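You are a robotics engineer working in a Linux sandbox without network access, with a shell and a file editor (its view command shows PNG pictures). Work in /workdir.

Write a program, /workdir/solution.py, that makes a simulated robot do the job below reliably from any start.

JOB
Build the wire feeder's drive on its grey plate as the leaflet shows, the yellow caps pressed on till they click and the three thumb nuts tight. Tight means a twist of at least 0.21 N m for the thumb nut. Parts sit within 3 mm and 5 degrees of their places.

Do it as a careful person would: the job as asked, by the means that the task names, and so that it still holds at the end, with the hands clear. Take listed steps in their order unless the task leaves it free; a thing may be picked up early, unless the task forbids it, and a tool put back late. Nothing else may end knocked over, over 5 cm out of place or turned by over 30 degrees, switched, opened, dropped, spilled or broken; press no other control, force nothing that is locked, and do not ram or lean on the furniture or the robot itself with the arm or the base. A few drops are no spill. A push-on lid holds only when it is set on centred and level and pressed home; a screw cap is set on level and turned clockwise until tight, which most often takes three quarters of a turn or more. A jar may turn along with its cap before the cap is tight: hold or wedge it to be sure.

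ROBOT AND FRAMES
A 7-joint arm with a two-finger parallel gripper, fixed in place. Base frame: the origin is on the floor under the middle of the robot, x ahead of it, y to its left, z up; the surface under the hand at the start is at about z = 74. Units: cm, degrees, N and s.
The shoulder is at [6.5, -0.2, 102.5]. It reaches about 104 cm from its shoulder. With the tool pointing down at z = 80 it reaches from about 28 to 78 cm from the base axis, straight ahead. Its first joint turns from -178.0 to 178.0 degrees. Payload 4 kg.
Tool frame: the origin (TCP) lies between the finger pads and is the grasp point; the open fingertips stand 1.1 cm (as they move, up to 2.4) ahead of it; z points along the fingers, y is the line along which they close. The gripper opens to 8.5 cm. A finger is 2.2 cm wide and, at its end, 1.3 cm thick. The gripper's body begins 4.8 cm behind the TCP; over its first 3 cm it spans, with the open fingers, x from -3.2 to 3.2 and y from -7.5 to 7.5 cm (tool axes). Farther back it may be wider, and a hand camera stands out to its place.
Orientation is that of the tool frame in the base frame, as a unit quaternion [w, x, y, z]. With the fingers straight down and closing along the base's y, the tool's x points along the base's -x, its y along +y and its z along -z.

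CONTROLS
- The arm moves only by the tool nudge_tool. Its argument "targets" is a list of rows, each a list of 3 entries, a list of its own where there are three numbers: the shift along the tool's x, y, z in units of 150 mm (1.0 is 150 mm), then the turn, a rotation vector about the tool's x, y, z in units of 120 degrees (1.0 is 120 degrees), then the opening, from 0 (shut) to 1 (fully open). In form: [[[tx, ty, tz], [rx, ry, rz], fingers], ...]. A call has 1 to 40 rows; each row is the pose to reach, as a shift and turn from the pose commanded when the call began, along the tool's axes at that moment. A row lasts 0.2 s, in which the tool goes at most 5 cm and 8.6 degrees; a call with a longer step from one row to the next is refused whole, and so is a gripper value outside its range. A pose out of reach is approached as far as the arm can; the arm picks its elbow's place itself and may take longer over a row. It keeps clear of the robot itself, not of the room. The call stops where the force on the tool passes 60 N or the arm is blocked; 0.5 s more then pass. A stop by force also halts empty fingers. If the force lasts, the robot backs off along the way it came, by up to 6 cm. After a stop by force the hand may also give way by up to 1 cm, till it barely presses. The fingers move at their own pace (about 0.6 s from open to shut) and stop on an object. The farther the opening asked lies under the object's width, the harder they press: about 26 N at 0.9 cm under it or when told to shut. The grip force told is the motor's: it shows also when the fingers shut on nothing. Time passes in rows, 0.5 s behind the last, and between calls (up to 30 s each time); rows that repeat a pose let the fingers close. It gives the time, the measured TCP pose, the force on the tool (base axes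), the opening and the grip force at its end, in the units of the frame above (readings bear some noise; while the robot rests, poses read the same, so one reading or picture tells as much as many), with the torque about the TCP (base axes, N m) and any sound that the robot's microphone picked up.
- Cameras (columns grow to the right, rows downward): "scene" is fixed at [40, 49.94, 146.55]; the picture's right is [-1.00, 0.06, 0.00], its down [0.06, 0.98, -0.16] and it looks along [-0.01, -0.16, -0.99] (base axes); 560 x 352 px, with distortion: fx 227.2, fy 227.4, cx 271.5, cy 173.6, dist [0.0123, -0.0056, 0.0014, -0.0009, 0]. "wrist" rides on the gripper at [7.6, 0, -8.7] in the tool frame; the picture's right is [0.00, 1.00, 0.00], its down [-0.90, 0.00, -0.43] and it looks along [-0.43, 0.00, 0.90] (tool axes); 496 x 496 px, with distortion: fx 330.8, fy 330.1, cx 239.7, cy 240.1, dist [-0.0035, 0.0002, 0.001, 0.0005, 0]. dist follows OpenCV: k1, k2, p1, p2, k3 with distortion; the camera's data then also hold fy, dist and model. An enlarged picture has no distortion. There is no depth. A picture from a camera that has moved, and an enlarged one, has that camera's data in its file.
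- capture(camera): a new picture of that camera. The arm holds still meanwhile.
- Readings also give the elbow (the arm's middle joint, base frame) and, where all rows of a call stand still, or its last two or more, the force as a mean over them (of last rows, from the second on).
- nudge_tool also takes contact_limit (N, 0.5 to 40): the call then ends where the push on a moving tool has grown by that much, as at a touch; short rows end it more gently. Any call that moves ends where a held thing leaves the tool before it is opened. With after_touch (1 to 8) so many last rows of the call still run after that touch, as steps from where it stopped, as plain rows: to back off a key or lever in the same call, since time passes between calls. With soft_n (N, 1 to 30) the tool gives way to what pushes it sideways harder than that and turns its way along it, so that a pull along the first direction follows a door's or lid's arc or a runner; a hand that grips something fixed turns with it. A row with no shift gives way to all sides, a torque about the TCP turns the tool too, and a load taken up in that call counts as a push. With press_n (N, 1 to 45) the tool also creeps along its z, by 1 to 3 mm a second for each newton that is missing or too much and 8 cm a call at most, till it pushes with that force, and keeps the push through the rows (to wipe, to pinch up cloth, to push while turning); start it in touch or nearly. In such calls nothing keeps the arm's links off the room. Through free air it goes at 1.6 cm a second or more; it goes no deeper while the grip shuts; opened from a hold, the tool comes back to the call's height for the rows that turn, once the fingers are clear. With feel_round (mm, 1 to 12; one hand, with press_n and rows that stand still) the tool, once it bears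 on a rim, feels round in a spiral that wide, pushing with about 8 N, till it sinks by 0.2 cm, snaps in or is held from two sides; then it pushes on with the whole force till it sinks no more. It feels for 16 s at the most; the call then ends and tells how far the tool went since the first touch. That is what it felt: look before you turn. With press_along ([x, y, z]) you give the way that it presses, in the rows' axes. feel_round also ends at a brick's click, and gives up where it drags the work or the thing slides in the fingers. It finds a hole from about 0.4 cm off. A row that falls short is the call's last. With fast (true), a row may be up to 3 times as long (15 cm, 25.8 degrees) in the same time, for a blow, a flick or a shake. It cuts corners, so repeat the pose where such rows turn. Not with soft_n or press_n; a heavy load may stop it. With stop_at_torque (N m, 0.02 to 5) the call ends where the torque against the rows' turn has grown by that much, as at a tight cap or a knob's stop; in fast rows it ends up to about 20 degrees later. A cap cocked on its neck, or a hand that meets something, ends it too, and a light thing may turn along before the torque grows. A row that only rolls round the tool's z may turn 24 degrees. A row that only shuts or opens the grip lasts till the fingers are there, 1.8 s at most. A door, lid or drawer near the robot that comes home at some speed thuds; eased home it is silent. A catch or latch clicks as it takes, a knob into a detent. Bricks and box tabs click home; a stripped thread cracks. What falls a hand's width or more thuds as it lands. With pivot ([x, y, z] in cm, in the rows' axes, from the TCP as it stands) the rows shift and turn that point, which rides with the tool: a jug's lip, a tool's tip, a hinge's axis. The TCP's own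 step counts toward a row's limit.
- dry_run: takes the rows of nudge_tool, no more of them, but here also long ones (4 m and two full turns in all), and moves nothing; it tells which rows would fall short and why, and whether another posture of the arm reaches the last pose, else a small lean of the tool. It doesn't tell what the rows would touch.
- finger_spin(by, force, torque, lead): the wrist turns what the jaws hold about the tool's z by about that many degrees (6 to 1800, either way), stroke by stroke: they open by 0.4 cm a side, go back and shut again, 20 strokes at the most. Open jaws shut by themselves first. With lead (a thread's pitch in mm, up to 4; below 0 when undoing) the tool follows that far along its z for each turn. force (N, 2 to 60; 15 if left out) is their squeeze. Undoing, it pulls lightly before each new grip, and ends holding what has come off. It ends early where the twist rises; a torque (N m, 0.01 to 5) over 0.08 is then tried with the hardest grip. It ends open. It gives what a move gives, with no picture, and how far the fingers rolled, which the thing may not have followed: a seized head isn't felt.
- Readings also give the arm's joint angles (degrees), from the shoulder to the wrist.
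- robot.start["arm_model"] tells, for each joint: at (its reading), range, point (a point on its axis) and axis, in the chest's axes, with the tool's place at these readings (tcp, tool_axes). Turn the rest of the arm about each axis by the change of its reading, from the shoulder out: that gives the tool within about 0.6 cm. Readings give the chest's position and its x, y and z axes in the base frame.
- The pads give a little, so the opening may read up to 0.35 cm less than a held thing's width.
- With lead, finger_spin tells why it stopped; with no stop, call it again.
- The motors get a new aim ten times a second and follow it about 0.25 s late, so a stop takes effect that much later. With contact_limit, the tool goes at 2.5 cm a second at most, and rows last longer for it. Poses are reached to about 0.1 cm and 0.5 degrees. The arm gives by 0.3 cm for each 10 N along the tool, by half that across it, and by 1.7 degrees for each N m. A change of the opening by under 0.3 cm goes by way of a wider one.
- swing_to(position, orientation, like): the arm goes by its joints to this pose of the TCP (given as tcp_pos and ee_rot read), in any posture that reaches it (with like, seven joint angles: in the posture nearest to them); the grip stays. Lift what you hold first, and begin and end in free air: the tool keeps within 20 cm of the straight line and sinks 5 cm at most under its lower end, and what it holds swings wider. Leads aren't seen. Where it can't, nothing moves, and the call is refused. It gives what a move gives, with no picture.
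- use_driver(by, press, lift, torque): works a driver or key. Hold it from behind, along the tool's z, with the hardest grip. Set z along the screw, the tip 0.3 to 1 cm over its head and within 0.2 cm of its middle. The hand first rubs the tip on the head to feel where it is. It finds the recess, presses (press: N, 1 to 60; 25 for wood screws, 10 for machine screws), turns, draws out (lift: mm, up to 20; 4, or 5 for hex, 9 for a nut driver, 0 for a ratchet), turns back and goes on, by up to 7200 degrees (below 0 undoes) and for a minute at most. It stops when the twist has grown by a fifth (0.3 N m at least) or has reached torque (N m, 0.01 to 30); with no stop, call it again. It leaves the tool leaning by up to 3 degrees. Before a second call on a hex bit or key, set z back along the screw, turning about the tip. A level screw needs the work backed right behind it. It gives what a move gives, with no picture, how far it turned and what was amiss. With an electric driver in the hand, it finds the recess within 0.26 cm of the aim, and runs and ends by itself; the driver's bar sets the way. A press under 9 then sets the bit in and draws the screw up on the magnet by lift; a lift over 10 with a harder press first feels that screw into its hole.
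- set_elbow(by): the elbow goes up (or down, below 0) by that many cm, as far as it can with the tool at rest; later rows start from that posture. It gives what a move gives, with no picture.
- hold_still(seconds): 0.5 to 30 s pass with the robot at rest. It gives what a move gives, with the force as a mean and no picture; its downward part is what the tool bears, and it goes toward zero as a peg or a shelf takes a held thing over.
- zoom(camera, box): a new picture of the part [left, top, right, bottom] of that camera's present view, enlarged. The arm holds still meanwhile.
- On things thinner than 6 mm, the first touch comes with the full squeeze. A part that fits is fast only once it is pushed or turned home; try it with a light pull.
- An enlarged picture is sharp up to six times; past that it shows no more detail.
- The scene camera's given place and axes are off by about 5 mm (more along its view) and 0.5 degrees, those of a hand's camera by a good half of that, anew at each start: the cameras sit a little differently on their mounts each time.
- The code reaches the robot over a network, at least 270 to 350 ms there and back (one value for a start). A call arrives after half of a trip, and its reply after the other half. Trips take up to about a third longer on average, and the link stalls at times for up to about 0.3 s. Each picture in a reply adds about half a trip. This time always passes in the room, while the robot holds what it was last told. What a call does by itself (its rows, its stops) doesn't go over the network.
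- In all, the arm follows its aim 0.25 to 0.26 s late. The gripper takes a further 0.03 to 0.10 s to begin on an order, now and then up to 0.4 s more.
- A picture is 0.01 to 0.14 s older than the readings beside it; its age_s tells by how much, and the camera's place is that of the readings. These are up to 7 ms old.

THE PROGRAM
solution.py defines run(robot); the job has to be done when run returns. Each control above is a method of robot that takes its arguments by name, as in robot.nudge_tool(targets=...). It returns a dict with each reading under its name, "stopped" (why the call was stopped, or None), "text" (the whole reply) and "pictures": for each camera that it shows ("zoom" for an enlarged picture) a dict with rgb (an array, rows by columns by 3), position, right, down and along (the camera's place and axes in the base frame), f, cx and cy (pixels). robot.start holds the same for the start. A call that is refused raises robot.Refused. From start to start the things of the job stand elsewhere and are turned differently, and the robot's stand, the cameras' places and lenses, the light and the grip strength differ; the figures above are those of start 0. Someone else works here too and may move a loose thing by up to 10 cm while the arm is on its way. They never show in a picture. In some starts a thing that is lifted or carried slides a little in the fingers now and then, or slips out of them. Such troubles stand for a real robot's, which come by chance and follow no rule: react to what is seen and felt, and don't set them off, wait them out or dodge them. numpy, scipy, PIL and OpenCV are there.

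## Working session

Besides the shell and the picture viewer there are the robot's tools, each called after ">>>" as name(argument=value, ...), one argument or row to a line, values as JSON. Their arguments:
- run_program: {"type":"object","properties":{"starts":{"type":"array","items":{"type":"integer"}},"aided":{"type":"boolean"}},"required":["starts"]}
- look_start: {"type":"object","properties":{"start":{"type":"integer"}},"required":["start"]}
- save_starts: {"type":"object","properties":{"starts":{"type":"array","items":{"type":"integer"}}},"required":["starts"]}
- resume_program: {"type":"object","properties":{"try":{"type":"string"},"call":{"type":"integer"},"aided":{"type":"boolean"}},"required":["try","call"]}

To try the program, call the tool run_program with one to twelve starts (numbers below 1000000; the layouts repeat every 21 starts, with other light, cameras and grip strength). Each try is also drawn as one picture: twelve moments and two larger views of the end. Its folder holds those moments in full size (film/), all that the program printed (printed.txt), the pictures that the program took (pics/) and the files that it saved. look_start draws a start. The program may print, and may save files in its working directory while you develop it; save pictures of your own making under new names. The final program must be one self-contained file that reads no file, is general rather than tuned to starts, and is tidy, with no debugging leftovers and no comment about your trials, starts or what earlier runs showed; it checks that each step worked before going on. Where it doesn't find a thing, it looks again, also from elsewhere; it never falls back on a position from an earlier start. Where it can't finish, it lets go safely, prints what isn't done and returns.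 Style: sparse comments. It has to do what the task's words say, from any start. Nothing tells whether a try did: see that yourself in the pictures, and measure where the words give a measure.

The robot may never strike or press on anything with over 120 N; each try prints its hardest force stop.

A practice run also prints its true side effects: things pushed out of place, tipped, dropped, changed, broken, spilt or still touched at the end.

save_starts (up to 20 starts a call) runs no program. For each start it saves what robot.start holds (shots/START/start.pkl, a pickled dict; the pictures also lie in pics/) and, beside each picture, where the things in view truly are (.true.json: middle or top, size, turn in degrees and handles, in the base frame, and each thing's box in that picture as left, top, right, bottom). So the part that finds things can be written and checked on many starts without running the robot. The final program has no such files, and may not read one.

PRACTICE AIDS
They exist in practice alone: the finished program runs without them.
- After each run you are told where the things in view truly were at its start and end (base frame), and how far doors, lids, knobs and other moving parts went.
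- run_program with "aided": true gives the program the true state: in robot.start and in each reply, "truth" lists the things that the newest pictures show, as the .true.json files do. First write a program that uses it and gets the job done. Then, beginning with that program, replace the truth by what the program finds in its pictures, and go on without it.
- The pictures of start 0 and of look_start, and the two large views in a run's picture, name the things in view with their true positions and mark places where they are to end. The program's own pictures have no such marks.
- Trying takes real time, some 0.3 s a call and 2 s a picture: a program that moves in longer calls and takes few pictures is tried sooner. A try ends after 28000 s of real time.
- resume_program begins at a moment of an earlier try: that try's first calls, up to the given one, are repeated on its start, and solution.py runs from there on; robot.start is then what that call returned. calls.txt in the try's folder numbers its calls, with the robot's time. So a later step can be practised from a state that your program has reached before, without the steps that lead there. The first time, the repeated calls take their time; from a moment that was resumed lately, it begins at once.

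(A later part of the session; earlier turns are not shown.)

>>> run_program(
  starts=[147013,168014],
  aided=true,
)

```text
start 147013: the program ran to its end; ended at 164 s after 86 calls; force stops 0; side effects: fd gear0 is still touched; picture: runs/036_start147013/film.png
truly, at the start (base frame, cm): brass pinion middle [9.7, 55.6, 75.3], turned -7.0 degrees; drive gear middle [13.3, 76.5, 75.0], turned 117.0 degrees; grooved drive roll middle [26.0, 53.0, 75.0], turned -175.0 degrees; drive gear middle [7.8, 71.1, 75.0], turned -140.0 degrees; grooved drive roll middle [31.3, 59.8, 75.0], turned 165.0 degrees; inlet guide middle [18.8, 48.2, 76.0], turned 53.0 degrees; centre guide middle [53.4, 52.6, 76.0], turned 170.0 degrees; outlet guide middle [24.7, 69.1, 76.0], turned 29.0 degrees; pressure arm middle [46.1, 20.6, 76.5], turned 38.0 degrees; pressure roll middle [61.4, 15.7, 75.0], turned 88.0 degrees; tension lever middle [55.1, 28.6, 75.1], turned -37.0 degrees; pressure arm middle [67.9, 26.3, 76.5], turned -98.0 degrees; pressure roll middle [30.5, 36.6, 75.0], turned -95.0 degrees; tension lever middle [79.7, 7.2, 75.1], turned 125.0 degrees; pivot bridge middle [81.6, 24.7, 74.5], turned -51.0 degrees; retaining cap middle [67.5, 39.9, 74.8], turned -84.0 degrees
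truly, at the end (base frame, cm): brass pinion middle [9.7, 55.6, 75.3], turned -7.0 degrees; drive gear middle [18.2, 57.0, 79.0], turned 105.0 degrees; grooved drive roll middle [26.0, 53.0, 75.0], turned -175.0 degrees; grooved drive roll middle [31.3, 59.8, 75.0], turned 165.0 degrees; inlet guide middle [18.8, 48.2, 76.0], turned 53.0 degrees; outlet guide middle [24.7, 69.1, 76.0], turned 29.0 degrees; pressure roll middle [30.5, 36.6, 75.0], turned -95.0 degrees; pivot bridge middle [81.6, 24.7, 74.5], turned -51.0 degrees; retaining cap middle [67.5, 39.9, 74.8], turned -84.0 degrees; thumb nut middle [-0.2, 65.1, 75.1], turned 29.0 degrees; thumb nut middle [22.4, 76.9, 75.1], turned 50.0 degrees; leaflet middle [58.7, 71.2, 87.3], turned -55.0 degrees
SHORT 70 [-0.018  0.023  0.265] [-0.125  0.189  0.122] 52.2 73.5 [54.1 39.7 -3.  90.8  2.7 49.4 61.7] stopped in row 21: the force on the tool changed by as much as was asked; the commanded pose now lies on the row's line, as far along as the tool got 0] | chest position: [-0.0, 0.04, 102.48] | chest axes: [[1.0, 0.0, 0.0], [0.0, 1.0, -0.0001], [0.0, 0.0001, 1.0]] | stopped in row 21: the force on the tool changed by as much as was asked; the commanded pose now lies on the row's line, as far along as the tool got
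Stopped: enough. Not fitted: gear, pinion, inlet guide, centre guide, outlet guide, drive roll, drive roll, red arm, blue arm, bridge, pressure roll, pressure roll, cap, cap, lever, lever, nut, nut, nut.

start 168014: the program ran to its end; ended at 169 s after 86 calls; force stops 0; side effects: none; picture: runs/036_start168014/film.png
truly, at the start (base frame, cm): brass pinion middle [25.6, 62.7, 75.3], turned -48.0 degrees; drive gear middle [20.8, 70.3, 75.0], turned 104.0 degrees; grooved drive roll middle [16.6, 57.3, 75.0], turned 69.0 degrees; drive gear middle [16.1, 77.1, 75.0], turned 49.0 degrees; grooved drive roll middle [1.6, 66.9, 75.0], turned -176.0 degrees; inlet guide middle [35.7, 70.5, 76.0], turned 12.0 degrees; centre guide middle [10.5, 62.2, 76.0], turned -78.0 degrees; outlet guide middle [2.9, 77.0, 76.0], turned -32.0 degrees; pressure arm middle [26.4, 37.9, 76.5], turned -60.0 degrees; pressure roll middle [55.1, 14.9, 75.0], turned -43.0 degrees; tension lever middle [52.9, 26.8, 75.1], turned 28.0 degrees; pressure arm middle [68.6, 6.1, 76.5], turned -96.0 degrees; pressure roll middle [61.5, 17.7, 75.0], turned 116.0 degrees; tension lever middle [61.5, 33.6, 75.1], turned 59.0 degrees; pivot bridge middle [55.1, 40.7, 74.5], turned -15.0 degrees; retaining cap middle [47.7, 58.6, 74.8], turned -67.0 degrees
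truly, at the end (base frame, cm): brass pinion middle [25.6, 62.7, 75.3], turned -48.0 degrees; drive gear middle [30.8, 45.7, 82.0], turned 144.0 degrees; grooved drive roll middle [16.6, 57.3, 75.0], turned 69.0 degrees; drive gear middle [16.1, 77.1, 75.0], turned 49.0 degrees; grooved drive roll middle [1.6, 66.9, 75.0], turned -176.0 degrees; inlet guide middle [35.7, 70.5, 76.0], turned 12.0 degrees; centre guide middle [10.5, 62.2, 76.0], turned -78.0 degrees; outlet guide middle [2.9, 77.0, 76.0], turned -32.0 degrees; pressure arm middle [26.4, 37.9, 76.5], turned -60.0 degrees; pressure roll middle [55.1, 14.9, 75.0], turned -43.0 degrees; tension lever middle [52.9, 26.8, 75.1], turned 28.0 degrees; pressure arm middle [68.6, 6.1, 76.5], turned -96.0 degrees; pressure roll middle [61.5, 17.7, 75.0], turned 116.0 degrees; tension lever middle [61.5, 33.6, 75.1], turned 59.0 degrees; pivot bridge middle [55.1, 40.7, 74.5], turned -15.0 degrees; retaining cap middle [47.7, 58.6, 74.8], turned -67.0 degrees
SHORT 67 [-0.011 -0.031  0.238] [ 0.093 -0.142  0.17 ] 62.6 73.5 [79.9 59.  -1.9 63.8  2.1 47.4 -1.4] stopped in row 5: the force on the tool changed by as much as was asked; the commanded pose now lies on the row's line, as far along as the tool got 0.0, -210.0] | chest position: [0.0, 0.0, 102.49] | chest axes: [[1.0, 0.0, 0.0], [0.0, 1.0, 0.0], [0.0, 0.0, 1.0]] | stopped in row 5: the force on the tool changed by as much as was asked; the commanded pose now lies on the row's line, as far along as the tool got
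SHORT 84 [-0.026 -0.034  0.26 ] [-0.135 -0.07   0.093] 53.4 73.5 [ 55.   41.8 -11.1  87.7  10.   51.4  45.1] stopped in row 21: the force on the tool changed by as much as was asked; the commanded pose now lies on the row's line, as far along as the tool got .0] | chest position: [0.0, 0.01, 102.49] | chest axes: [[1.0, 0.0, 0.0], [0.0, 1.0, -0.0001], [0.0, 0.0001, 1.0]] | stopped in row 21: the force on the tool changed by as much as was asked; the commanded pose now lies on the row's line, as far along as the tool got
Stopped: enough. Not fitted: gear, gear, pinion, inlet guide, centre guide, outlet guide, drive roll, drive roll, red arm, blue arm, bridge, pressure roll, pressure roll, cap, cap, lever, lever, nut, nut, nut.
```

```bash
cd /workdir && cp tmp/final_solution.py solution.py && cmp solution.py runs/031_start20/solution.py && echo restored; grep -E "^   \[(5[5-9]|6[0-9]|7[0-9]) |^[a-zA-Z]" runs/036_start147013/debug.txt | cut -c1-170 | head -30
```

```text
restored
survey 20 [38.668 40.789 81.046] [  0.017  -0.006 -44.995]
grasp gear [ 7.801 71.085 74.046] 0 None 4.7 6.3 [88.548 71.079 76.513  0.    -0.     1.452]
   [57 99.1] nudge_tool {'targets': 27} tcp [7.65, 70.92, 85.63] F [0.3, 0.8, 0.8] w 6.33 q [90, 70, 6, 21, -6, 89, 3]  
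close look [ 0.016  0.108 -0.   ] [-0.  0. -0.] 0.89
   [59 101.0] nudge_tool {'targets': 1} tcp [7.76, 71.11, 83.07] F [-0.4, 0.1, -0.6] w 6.33 q [90, 71, 6, 23, -6, 86, 3]  
   [60 106.3] nudge_tool {'targets': 22, 'contact_limit': 5} tcp [7.77, 71.09, 76.53] F [-0.4, -0.1, -0.3] w 6.33 q [90, 74, 6, 28, -6, 78, 3]  
   [61 107.7] nudge_tool {'targets': 2} tcp [7.79, 71.11, 76.58] F [-0.4, 0.0, 0.0] w 4.67 q [90, 74, 6, 28, -6, 78, 3]  
width 4.67 4.7
first [-0.005  0.005  0.02 ] 0.72
slant [-0.001  0.062  0.068] [ 0.35  -0.032  0.   ]
   [63 109.9] nudge_tool {'targets': 3} tcp [7.73, 71.11, 79.05] F [0.8, 0.3, -2.2] w 4.67 q [90, 72, 6, 27, -5, 81, 3]  
   [65 121.3] nudge_tool {'targets': 31} tcp [34.47, 42.0, 91.37] F [-0.2, 0.0, -1.6] w 4.67 q [53, 34, -4, 85, 3, 62, 62]  
   [66 122.7] nudge_tool {'targets': 3} tcp [34.37, 42.08, 90.34] F [-0.2, 0.1, -1.5] w 4.67 q [53, 35, -4, 86, 3, 60, 62]  
off [-0.064 -0.039  6.744] [ 0.18   0.346 -0.157]
   [68 124.9] nudge_tool {'targets': 3} tcp [34.43, 42.11, 89.23] F [-0.1, 1.0, -1.8] w 4.67 q [53, 35, -4, 87, 3, 58, 61]  
off [0.026 0.003 5.616] [ 0.192 -0.164 -0.14 ]
   [70 131.0] nudge_tool {'targets': 21, 'contact_limit': 5} tcp [34.39, 42.14, 83.59] F [-0.2, 1.2, -2.3] w 4.67 q [54, 40, -3, 91, 3, 49, 62] STOP stopped in row 21: th
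short [-0.018  0.023 -0.035]
   [71 132.4] nudge_tool {'targets': 2} tcp [34.45, 42.07, 83.6] F [0.6, 0.5, 0.8] w 5.33 q [54, 40, -3, 91, 3, 50, 61]  
   [72 134.5] nudge_tool {'targets': 6} tcp [34.38, 42.11, 93.66] F [0.6, 0.1, -0.8] w 5.33 q [54, 32, -4, 83, 3, 65, 62]  
   [75 139.5] nudge_tool {'targets': 16} tcp [38.59, 40.35, 105.04] F [0.2, 0.5, 0.1] w 8.51 q [60, 18, 12, 85, -5, 62, 4]  
placed [ 0.024 -0.06  -0.008] [-1.057 -0.219 -0.001] 0.68
grasp gear [13.36  76.477 74.046] 0 [0. 0. 1.] 4.7 6.3 [84.483 76.558 76.59   0.961 -9.954  5.517]
   [78 147.2] nudge_tool {'targets': 16} tcp [13.29, 74.85, 85.55] F [0.7, 0.6, 0.2] w 6.36 q [84, 66, 1, 30, -2, 74, 7]  
close look [-0.035  0.07  -0.   ] [-0.  0. -0.] 0.86
width 4.73 4.7
set down [-26.  -3.  -7.] [0. 0. 1.]
ERROR 1832, in attempt
```

```bash
cd /workdir && sed -n 346,400p runs/033_start126012/calls.txt | awk '{printf "%s:%s:%s ", $1,int($2),substr($4,1,1)}'; echo; python3 - <<'E'
import glob,cv2,json,numpy as np
fs=sorted(glob.glob('/workdir/runs/033_start126012/pics/*zoom.png'))
L=[l.split() for l in open('/workdir/runs/033_start126012/calls.txt')]
z=[int(l[0]) for l in L if l[3]=='zoom']; print(len(z),len(fs))
ims=[]
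for n,f in zip(z,fs):
    if 340<n<392:
        im=cv2.resize(cv2.imread(f),(260,260),interpolation=cv2.INTER_AREA); im=(255*(im/255.)**0.7).astype(np.uint8)
        cv2.putText(im,str(n),(5,25),0,0.7,(0,255,255),2); ims.append(im)
ims=ims[:15]; ims+=[ims[0]*0]*(-len(ims)%5)
cv2.imwrite('/workdir/tmp/a.png',np.vstack([np.hstack(ims[i:i+5]) for i in range(0,len(ims),5)]))
E
```

```text
346:751:z 347:753:n 348:758:n 349:760:n 350:760:z 351:762:n 352:770:d 353:773:n 354:774:n 355:774:d 356:777:n 357:778:z 358:778:d 359:781:n 360:782:z 361:782:z 362:799:d 363:802:n 364:804:d 365:807:n 366:808:d 367:812:n 368:813:z 369:814:n 370:820:n 371:821:n 372:822:z 373:824:n 374:825:n 375:826:d 376:829:n 377:829:z 378:830:d 379:833:n 380:834:z 381:834:z 382:851:d 383:854:n 384:854:z 385:856:n 386:861:n 387:863:n 388:863:z 389:866:n 390:874:d 391:878:n 392:879:n 393:880:z 394:882:n 395:882:z 396:887:n 397:888:n 398:891:n 399:891:z 400:892:d 
185 185
```

View /workdir/tmp/a.png

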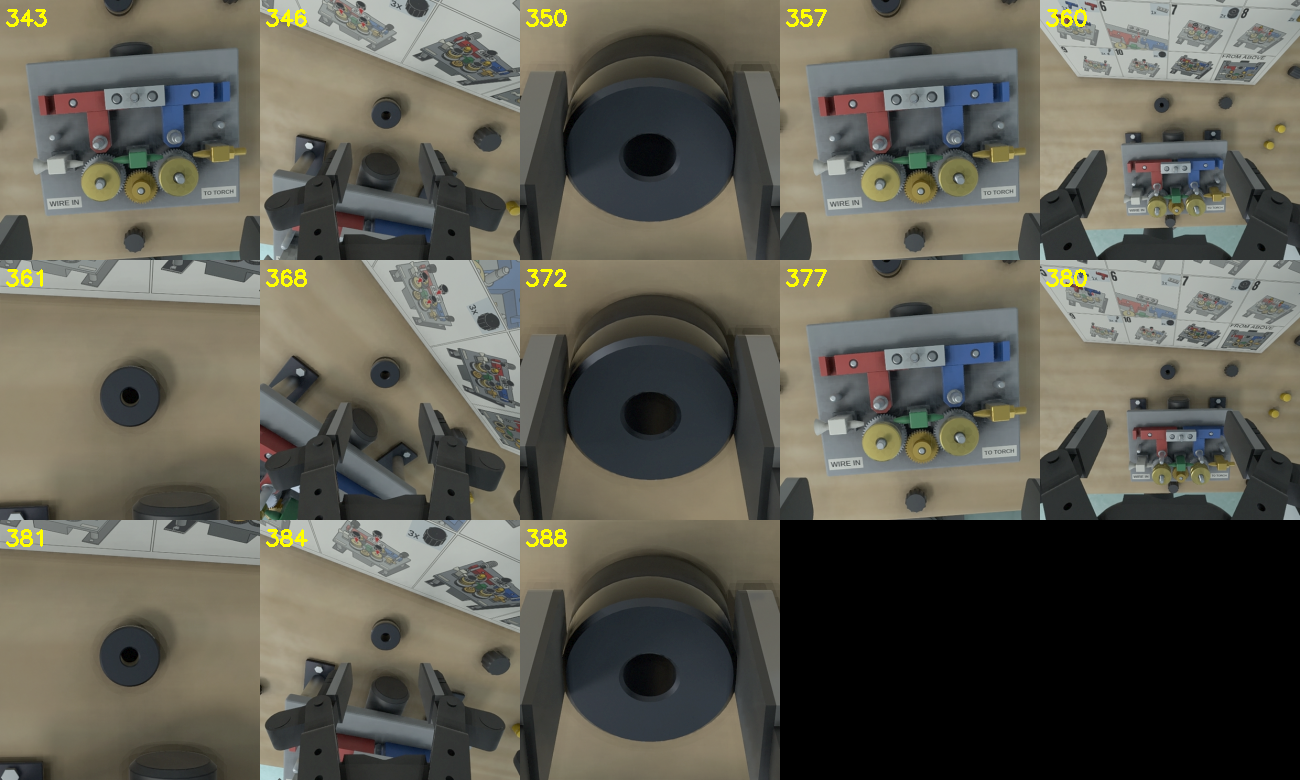

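```bash
cd /workdir; cmp solution.py tmp/final_solution.py && echo same; ls runs | tail -30; wc solution.py
```

```text
same
030_start3
030_start8
031_start20
031_start43
031_start46
031_start48
031_start49
031_start51
031_start53
031_start58
031_start60
031_start62
031_start63
031_start64
032_start43
033_start105010
033_start126012
033_start147013
033_start168014
033_start189015
033_start210017
033_start21002
033_start231019
033_start42003
033_start63005
033_start84008
034_start147013
035_start168014
036_start147013
036_start168014
 1873 10770 88628 solution.py
```

```bash
cd /workdir; cat solution.py | sed -n 1,400p
```

```text
"""Builds the wire feeder's drive.

Parts are found by fitting edge models to the hand camera's pictures. Each one is gauged in the fingers, lowered onto its
pin or into its pocket under a contact limit, and checked in two pictures before the next is fetched.
"""
import math
from contextlib import suppress
from dataclasses import dataclass, replace
from functools import cached_property, lru_cache
from itertools import chain, islice, takewhile

import cv2
import numpy as np
from scipy.spatial import ConvexHull
from scipy.spatial.transform import Rotation

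X, Y, Z = np.eye(3)


# ---------------------------------------------------------------- poses (4 x 4, cm and degrees)

def pose(at=(0, 0, 0), turn=(0, 0, 0)):
    T = np.eye(4)
    T[:3, :3] = Rotation.from_rotvec(turn, degrees=True).as_matrix()
    T[:3, 3] = at
    return T


def flat(x, y, z, yaw=0.0):
    return pose((x, y, z), (0, 0, yaw))


def frame(at, axes):
    T = np.eye(4)
    T[:3, :3] = Rotation.from_matrix(axes).as_matrix()
    T[:3, 3] = at
    return T


def inv(T):
    return np.linalg.inv(T)


def apply(T, points):
    return np.asarray(points) @ T[:3, :3].T + T[:3, 3]


def turn_of(T):
    return Rotation.from_matrix(T[:3, :3]).as_rotvec(degrees=True)


def heading(v):
    return math.degrees(math.atan2(v[1], v[0]))


def wrap(angle, period=360.0):
    return (angle + period / 2) % period - period / 2


def norm(v):
    return float(np.linalg.norm(v))


def unit(v):
    return np.asarray(v) / (np.linalg.norm(v, axis=-1, keepdims=True) + 1e-12)


def between(a, b):
    return math.degrees(math.acos(np.clip(unit(a) @ unit(b), -1, 1)))


def turn_between(a, b):
    axis = np.cross(a, b)
    return (unit(axis) if norm(axis) > 1e-6 else X) * between(a, b)


def shifted(T, by):
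    return pose(by) @ T


def backed(T, by):
    return T @ pose((0, 0, -by))


def blend(A, B, share):
    step = inv(A) @ B
    return A @ pose(step[:3, 3] * share, turn_of(step) * share)


def tool_axes(yaw, lean=0.0):
    """Fingers down with the camera's side toward yaw; lean tips the fingers toward that side."""
    return flat(0, 0, 0, yaw) @ pose(turn=(0, -lean, 0)) @ np.diag([1.0, -1, -1, 1])


# ---------------------------------------------------------------- shapes

class Shape:
    """Convex solids, with sample points on their sharp edges and the cones that give round outlines."""

    def __init__(self, spacing=0.2):
        self.spacing = spacing
        self.solids, self.planes, self.cones = [], [], []
        self.points, self.tangents = np.zeros((0, 3)), np.zeros((0, 3))

    def _steps(self, length):
        n = max(1, round(length / self.spacing))
        return (np.arange(n)[:, None] + 0.5) / n

    def _add(self, points, tangents):
        self.points = np.vstack([self.points, points])
        self.tangents = np.vstack([self.tangents, np.broadcast_to(tangents, points.shape)])

    @staticmethod
    def _spokes(axis, n):
        u = unit(np.cross(axis, X if abs(axis[0]) < 0.9 else Y))
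        a = np.arange(n)[:, None] * 2 * np.pi / n
        return u * np.cos(a) + np.cross(axis, u) * np.sin(a)

    def solid(self, corners):
        self.solids.append(np.array(corners, float))
        self.planes.append(np.unique(ConvexHull(corners).equations.round(5), axis=0))
        return self

    def line(self, a, b):
        a, b = np.array(a, float), np.array(b, float)
        self._add(a + (b - a) * self._steps(norm(b - a)), unit(b - a))
        return self

    def loop(self, outline, z):
        for a, b in zip(outline, outline[1:] + outline[:1]):
            self.line((*a, z), (*b, z))
        return self

    def ring(self, centre, radius, axis=Z, count=None):
        spokes = self._spokes(axis, count or max(12, round(2 * np.pi * radius / self.spacing)))
        self._add(centre + radius * spokes, np.cross(axis, spokes))
        return self

    def prism(self, outline, z0, z1, edges=True):
        if edges:
            self.loop(outline, z0).loop(outline, z1)
            for p in outline:
                self.line((*p, z0), (*p, z1))
        return self.solid([(*p, z) for p in outline for z in (z0, z1)])

    def box(self, x0, x1, y0, y1, z0, z1, edges=True):
        return self.prism(rectangle(x0, x1, y0, y1), z0, z1, edges)

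    def turned(self, base, profile, rings=None, axis=Z, outline=True):
        """A convex body of revolution; profile holds (height, radius), rings which of them show as edges."""
        base, spokes = np.array(base, float), self._spokes(axis, 16)
        self.solid(np.vstack([base + h * axis + r * spokes for h, r in profile]))
        for k in range(len(profile)) if rings is None else rings:
            self.ring(base + profile[k][0] * axis, profile[k][1], axis)
        for (h0, r0), (h1, r1) in zip(profile, profile[1:]):
            if outline and h1 - h0 > 0.25:
                self.cones.append((base + h0 * axis, axis, h1 - h0, r0, r1))
        return self

    def edges(self, eye):
        """Points and tangents of the edges and outlines that can be seen from eye."""
        points, tangents = [self.points], [self.tangents]
        for base, axis, length, r0, r1 in self.cones:
            v = eye - base
            out = v - (v @ axis) * axis
            c = (r0 + (r1 - r0) / length * (v @ axis)) / (norm(out) + 1e-9)
            if abs(c) > 0.98:
                continue
            for side in (-1, 1):
                spoke = c * unit(out) + side * math.sqrt(1 - c * c) * np.cross(axis, unit(out))
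                a, b = base + r0 * spoke, base + length * axis + r1 * spoke
                points.append(a + (b - a) * self._steps(length))
                tangents.append(np.broadcast_to(unit(b - a), points[-1].shape))
        points, tangents = np.vstack(points), np.vstack(tangents)
        seen = ~self.hides(points, eye)
        return points[seen], tangents[seen]

    def hides(self, points, eye, grow=-0.015):
        hidden = np.zeros(len(points), bool)
        for planes in self.planes:
            start = points @ planes[:, :3].T + planes[:, 3] - grow
            end = planes[:, :3] @ eye + planes[:, 3] - grow
            t = start / np.where(start == end, 1e-12, start - end)
            enter = np.where(start > 0, np.where(end > 0, 2, t), 0).max(1)
            leave = np.where((start <= 0) & (end > 0), t, 1).min(1)
            hidden |= enter < leave
        return hidden

    def distance(self, points):
        """A lower bound of the points' least distance to the shape, below zero inside it; at most 3."""
        low, high = self.corners.min(0) - 3, self.corners.max(0) + 3
        points = points[((points > low) & (points < high)).all(1)]
        return min((points @ p[:, :3].T + p[:, 3]).max(1).min(initial=3.0) for p in self.planes)

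    @cached_property
    def corners(self):
        return np.vstack(self.solids)

    @cached_property
    def skin(self):
        """Points all over the surface, closer together on small solids."""
        found = []
        for solid in self.solids:
            spacing = max(0.3, np.ptp(solid, axis=0).max() / 14)
            a, b = (m.ravel() / 16 for m in np.indices((17, 17)))
            weights = np.c_[a, b, 1 - a - b][a + b <= 1]
            points = np.vstack([solid, *(weights @ solid[ConvexHull(solid).simplices])])
            found.append(points[np.unique(np.round(points / spacing), axis=0, return_index=True)[1]])
        return np.vstack(found)

    @cached_property
    def middle(self):
        return (self.corners.min(0) + self.corners.max(0)) / 2

    @cached_property
    def radius(self):
        return np.linalg.norm(self.corners - self.middle, axis=1).max()

    @cached_property
    def centre_of_mass(self):
        volumes = [ConvexHull(solid).volume for solid in self.solids]
        return np.average([solid.mean(0) for solid in self.solids], axis=0, weights=volumes)

    @cached_property
    def rests(self):
        """The directions that can point up when it lies on a table, the most upright first."""
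        corners, found = self.corners - self.centre_of_mass, [Z]
        ups = -ConvexHull(corners).equations[:, :3]
        heights = -(corners @ ups.T).min(0)
        for k in np.argsort(heights):
            tipped = np.vstack([unit(ups[k] + 0.15 * self._spokes(ups[k], 12)), ups[ups @ ups[k] > 0.87]])
            if (corners @ tipped.T).min(0).max() < 1e-4 - heights[k] and all(between(ups[k], other) > 12 for other in found):
                found.append(ups[k])
        return np.array(sorted(found, key=lambda up: -up[2]))

    def lying(self, up):
        """Its pose on the level z = 0 with that direction up and its middle over the origin."""
        T = pose(turn=turn_between(up, Z))
        return shifted(T, -np.r_[apply(T, self.middle)[:2], apply(T, self.corners)[:, 2].min()])


def directions(n):
    """n directions spread evenly over the sphere."""
    z, a = 1 - (2 * np.arange(n) + 1) / n, 2.39996 * np.arange(n)
    return np.c_[np.sqrt(1 - z * z) * np.cos(a), np.sqrt(1 - z * z) * np.sin(a), z]


def rectangle(x0, x1, y0, y1):
    return [(x0, y0), (x1, y0), (x1, y1), (x0, y1)]


def circle(centre, radius):
    return np.array([apply(flat(*centre, yaw), (radius, 0, 0)) for yaw in range(0, 360, 30)])


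# ---------------------------------------------------------------- the kit

def gear_shape(disc, disc_top, hub, top, bore):
    shape = Shape().turned((0, 0, 0), [(0, disc), (disc_top, disc)], rings=[])
    shape.ring(0 * Z, disc - 0.08, count=29).ring(disc_top * Z, disc - 0.12, count=19)
    return shape.turned((0, 0, 0), [(disc_top, hub), (top, hub)]).ring(top * Z, bore).ring(0 * Z, bore)


def roll_shape(radius):
    shape = Shape().turned((0, 0, 0), [(0, radius - 0.11), (0.12, radius), (1.87, radius), (1.99, radius - 0.11)])
    for z, bore in ((0, 0.61), (0.08, 0.53), (1.91, 0.53), (1.99, 0.61)):
        shape.ring(z * Z, bore)
    return shape


def guide_shape(kind):
    shape = Shape().box(-0.88, 0.88, -0.78, 0.78, 0, 3.98)
    nose = [(0.88, 0.4), (1.6, 0.4), (2.6, 0.18)]
    if kind != "outlet":
        shape.turned(3 * Z, nose, [2], X)
    if kind != "inlet":
        shape.turned(3 * Z, nose, [2], -X)
    if kind == "inlet":
        shape.turned(3 * Z, [(0.88, 0.4), (1.4, 0.4)], [], -X).turned(3 * Z, [(1.4, 0.4), (2.4, 0.9)], [1], -X)
    if kind == "outlet":
        shape.turned(3 * Z, [(1.0, 0.65), (1.6, 0.65)], [], X, outline=False)
        shape.turned(3 * Z, [(1.6, 0.4), (2.75, 0.4)], [1], X)
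    return shape


def arm_shape(side):
    shape = Shape()
    for x0, x1, top in ((-1.1, 6.5, 1.8), (6.5, 7.5, 0.65), (7.5, 8.2, 1.8)):
        shape.box(*sorted((side * x0, side * x1)), -1, 1, 0, top)
    boss = [(-1.1, -1), (-1.1, -4.75), (-0.47, -5.4), (0.47, -5.4), (1.1, -4.75), (1.1, -1)]
    shape.prism([(side * 2.2 + x, y) for x, y in boss], 0, 1.8)
    axle = (side * 2.2, -4.3, 0)
    shape.turned(axle, [(1.8, 0.8), (1.97, 0.8)]).turned(axle, [(1.97, 0.5), (4.15, 0.5)])
    shape.turned(axle, [(4.15, 0.4), (4.8, 0.4), (5.0, 0.3)], [2])
    for z in (0, 1.8):
        shape.ring(z * Z, 0.55).ring(side * 4.6 * X + z * Z, 0.47)
    return shape


def cap_shape():
    return Shape(0.15).turned((0, 0, 0), [(0, 0.93), (1.05, 0.95), (1.35, 0.95), (1.62, 0.72)], [0, 1, 2]).ring(0 * Z, 0.5)


def nut_shape():
    shape = Shape(0.15).turned((0, 0, 0), [(0.3, 1.47), (1.95, 1.47), (2.13, 1.31)], [2])
    return shape.turned((0, 0, 0), [(0, 1.0), (0.3, 1.0)], [], outline=False).ring(0 * Z, 0.45)


def lever_shape():
    shape = Shape().turned((0, 0, 0), [(0, 0.89), (2.12, 0.89)]).ring(2.12 * Z, 0.44).ring(0 * Z, 0.44)
    shape.turned(1.1 * Z, [(0.89, 0.33), (4.8, 0.33)], [], Y).turned(1.1 * Z, [(4.8, 0.7), (5.9, 0.7)], [0], Y)
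    return shape.turned(1.1 * Z, [(5.9, 0.83), (6.2, 1.12), (8.5, 1.12), (8.8, 0.83)], [0, 3], Y)


def bridge_shape():
    shape = Shape().box(-3, 3, -1, 1, 0, 1.02)
    for x, radius in ((-1.8, 0.55), (0, 0.46), (1.8, 0.55)):
        shape.ring(x * X, radius).ring(x * X + 1.02 * Z, radius)
    return shape


def plate_shape():
    """The bare plate; its frame has the middle pocket at the origin and the labels toward -y."""
    shape = Shape(0.3).box(-11.5, 11.5, -6.55, 10.95, -1.5, 0, edges=False)
    shape.box(-11, 11, -6, 10.4, -PLATE_HEIGHT, -1.5, edges=False).box(-2.7, 2.7, 10, 12.4, -PLATE_HEIGHT, -1.2, edges=False)
    for x in (-8.3, 0, 8.3):
        shape.box(x - 1.235, x + 1.235, -1.135, 1.135, 0, 1.0).loop(rectangle(x - 0.93, x + 0.93, -0.83, 0.83), 1.0)
    pins = [(0, -3.55, 0.4, 0, 2.45), (0, 6.2, 0.4, 0, 4.23)]
    for side in (-1, 1):
        shape.box(side * 10 - 2.1, side * 10 + 2.1, -7.5, 12.0, -PLATE_HEIGHT, 0.7 - PLATE_HEIGHT, edges=False)
        shape.loop(rectangle(side * 9 - 2.01, side * 9 + 2.01, -5.655, -4.335), 0)
        shape.turned((side * 4, -2.05, 0), [(0, 0.5), (3.95, 0.5)], [])
        pins += [(side * 4, -2.05, 0.4, 3.95, 5.32), (side * 1.8, 6.2, 0.5, 0, 2.57),
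                 (side * 6.4, 6.2, 0.4, 0, 1.65), (side * 8.8, 2.8, 0.4, 0, 2.4)]
    for x, y, radius, foot, top in pins:
        shape.turned((x, y, 0), [(foot, radius), (top - 0.2, radius), (top, radius - 0.1)], [2])
    return shape


def finger_tip(opening):
    """How far the tips stand ahead of the TCP; the fingers ride on links, so they advance as they shut."""
    return math.sqrt(5.75 ** 2 - (opening / 2 - 0.57) ** 2) - 3.3


@lru_cache(None)
def hand_shape(opening):
    shape = Shape()
    y, tip = opening / 2, finger_tip(opening)
    crank = math.radians(40) - math.asin((y - 0.57) / 5.75)
    elbow = (3.06 + 3.2 * math.cos(crank - 0.12), -8.35 + 3.2 * math.sin(crank - 0.12))
    heel = [(y + 2.7, tip - 4.45), (y + 3.3, tip - 4.9), (y + 3.3, tip - 5.9), (y + 1.9, tip - 5.9)]
    pieces = [(1.1, [(y, tip), (y + 0.65, tip), (y + 1.3, tip - 0.65), (y + 1.3, tip - 3.8), (y, tip - 3.8)]),
              (0.9, rectangle(y + 1.3, y + 3.55, tip - 5.9, tip - 3.35)),
              (1.35, [(y, tip - 3.8), (y + 1.5, tip - 3.8), (y, tip - 5.1)] + heel),
              (1.35, heel + [(elbow[0] + 0.8, elbow[1] + 0.5), (elbow[0] + 0.8, elbow[1] - 0.8), (3.0, -9.3)]),
              (1.95, [(y + 0.1, tip - 3.9), (y + 1.4, tip - 3.9), (2.2, -8.0), (0.7, -7.5)])]
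    for side in (-1, 1):
        for half, outline in pieces:
            shape.solid([(x, side * y, z) for y, z in outline for x in (-half, half)])
    return shape.box(-3.2, 3.2, -4.3, 4.3, -9.4, -5.8)


def wrist_shape():
    shape = Shape().box(-5.5, 10, -1.6, 1.6, -12.5, -8.4).turned((0, 0, 0), [(-14, 4.3), (-7.5, 3.9)])
    return shape.turned((1.5, 0, 0), [(-32, 6.6), (-13.8, 6.6)])


class Pinch:
    """Where both pads can bear, as a value or a range for x, y and z: two flat faces, or the axis of a round part."""

    def __init__(self, width, *spans):
        self.width = width
        lengths = np.array([np.ptp(span) for span in spans])
        ticks = [np.linspace(np.min(span), np.max(span), 1 + math.ceil(length / 0.15)) for span, length in zip(spans, lengths)]
        self.patch = np.stack(np.meshgrid(*ticks), -1).reshape(-1, 3)
        self.size = max(1.0, lengths[lengths > 0].prod())
        across = np.eye(3)[lengths == 0]
        angles = np.radians(np.arange(0, 360, 180 if len(across) == 1 else 15))
        self.axes = np.outer(np.cos(angles), across[0]) + np.outer(np.sin(angles), across[-1])


@dataclass(eq=False)
class Grasp:
    width: float
    hold: np.ndarray            # the tool's pose on the part
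    opening: float = 0.0
    rest: np.ndarray = None     # the side up with which the part is then set down; None if it is fitted


@dataclass(eq=False)
class Kind:
    name: str
    shape: Shape
    tone: tuple     # log red/green, log blue/green and log green, less those of the table
    period: float   # the turn after which it looks the same again; 0 if it is round
    grasps: list    # those to fit it with
    pinches: list   # those to fetch it or turn it over with
    reversible: bool = False
    best_up: tuple = (0, 0, 1)  # the nearer to this its upper side, the sooner it can be stood upright
```

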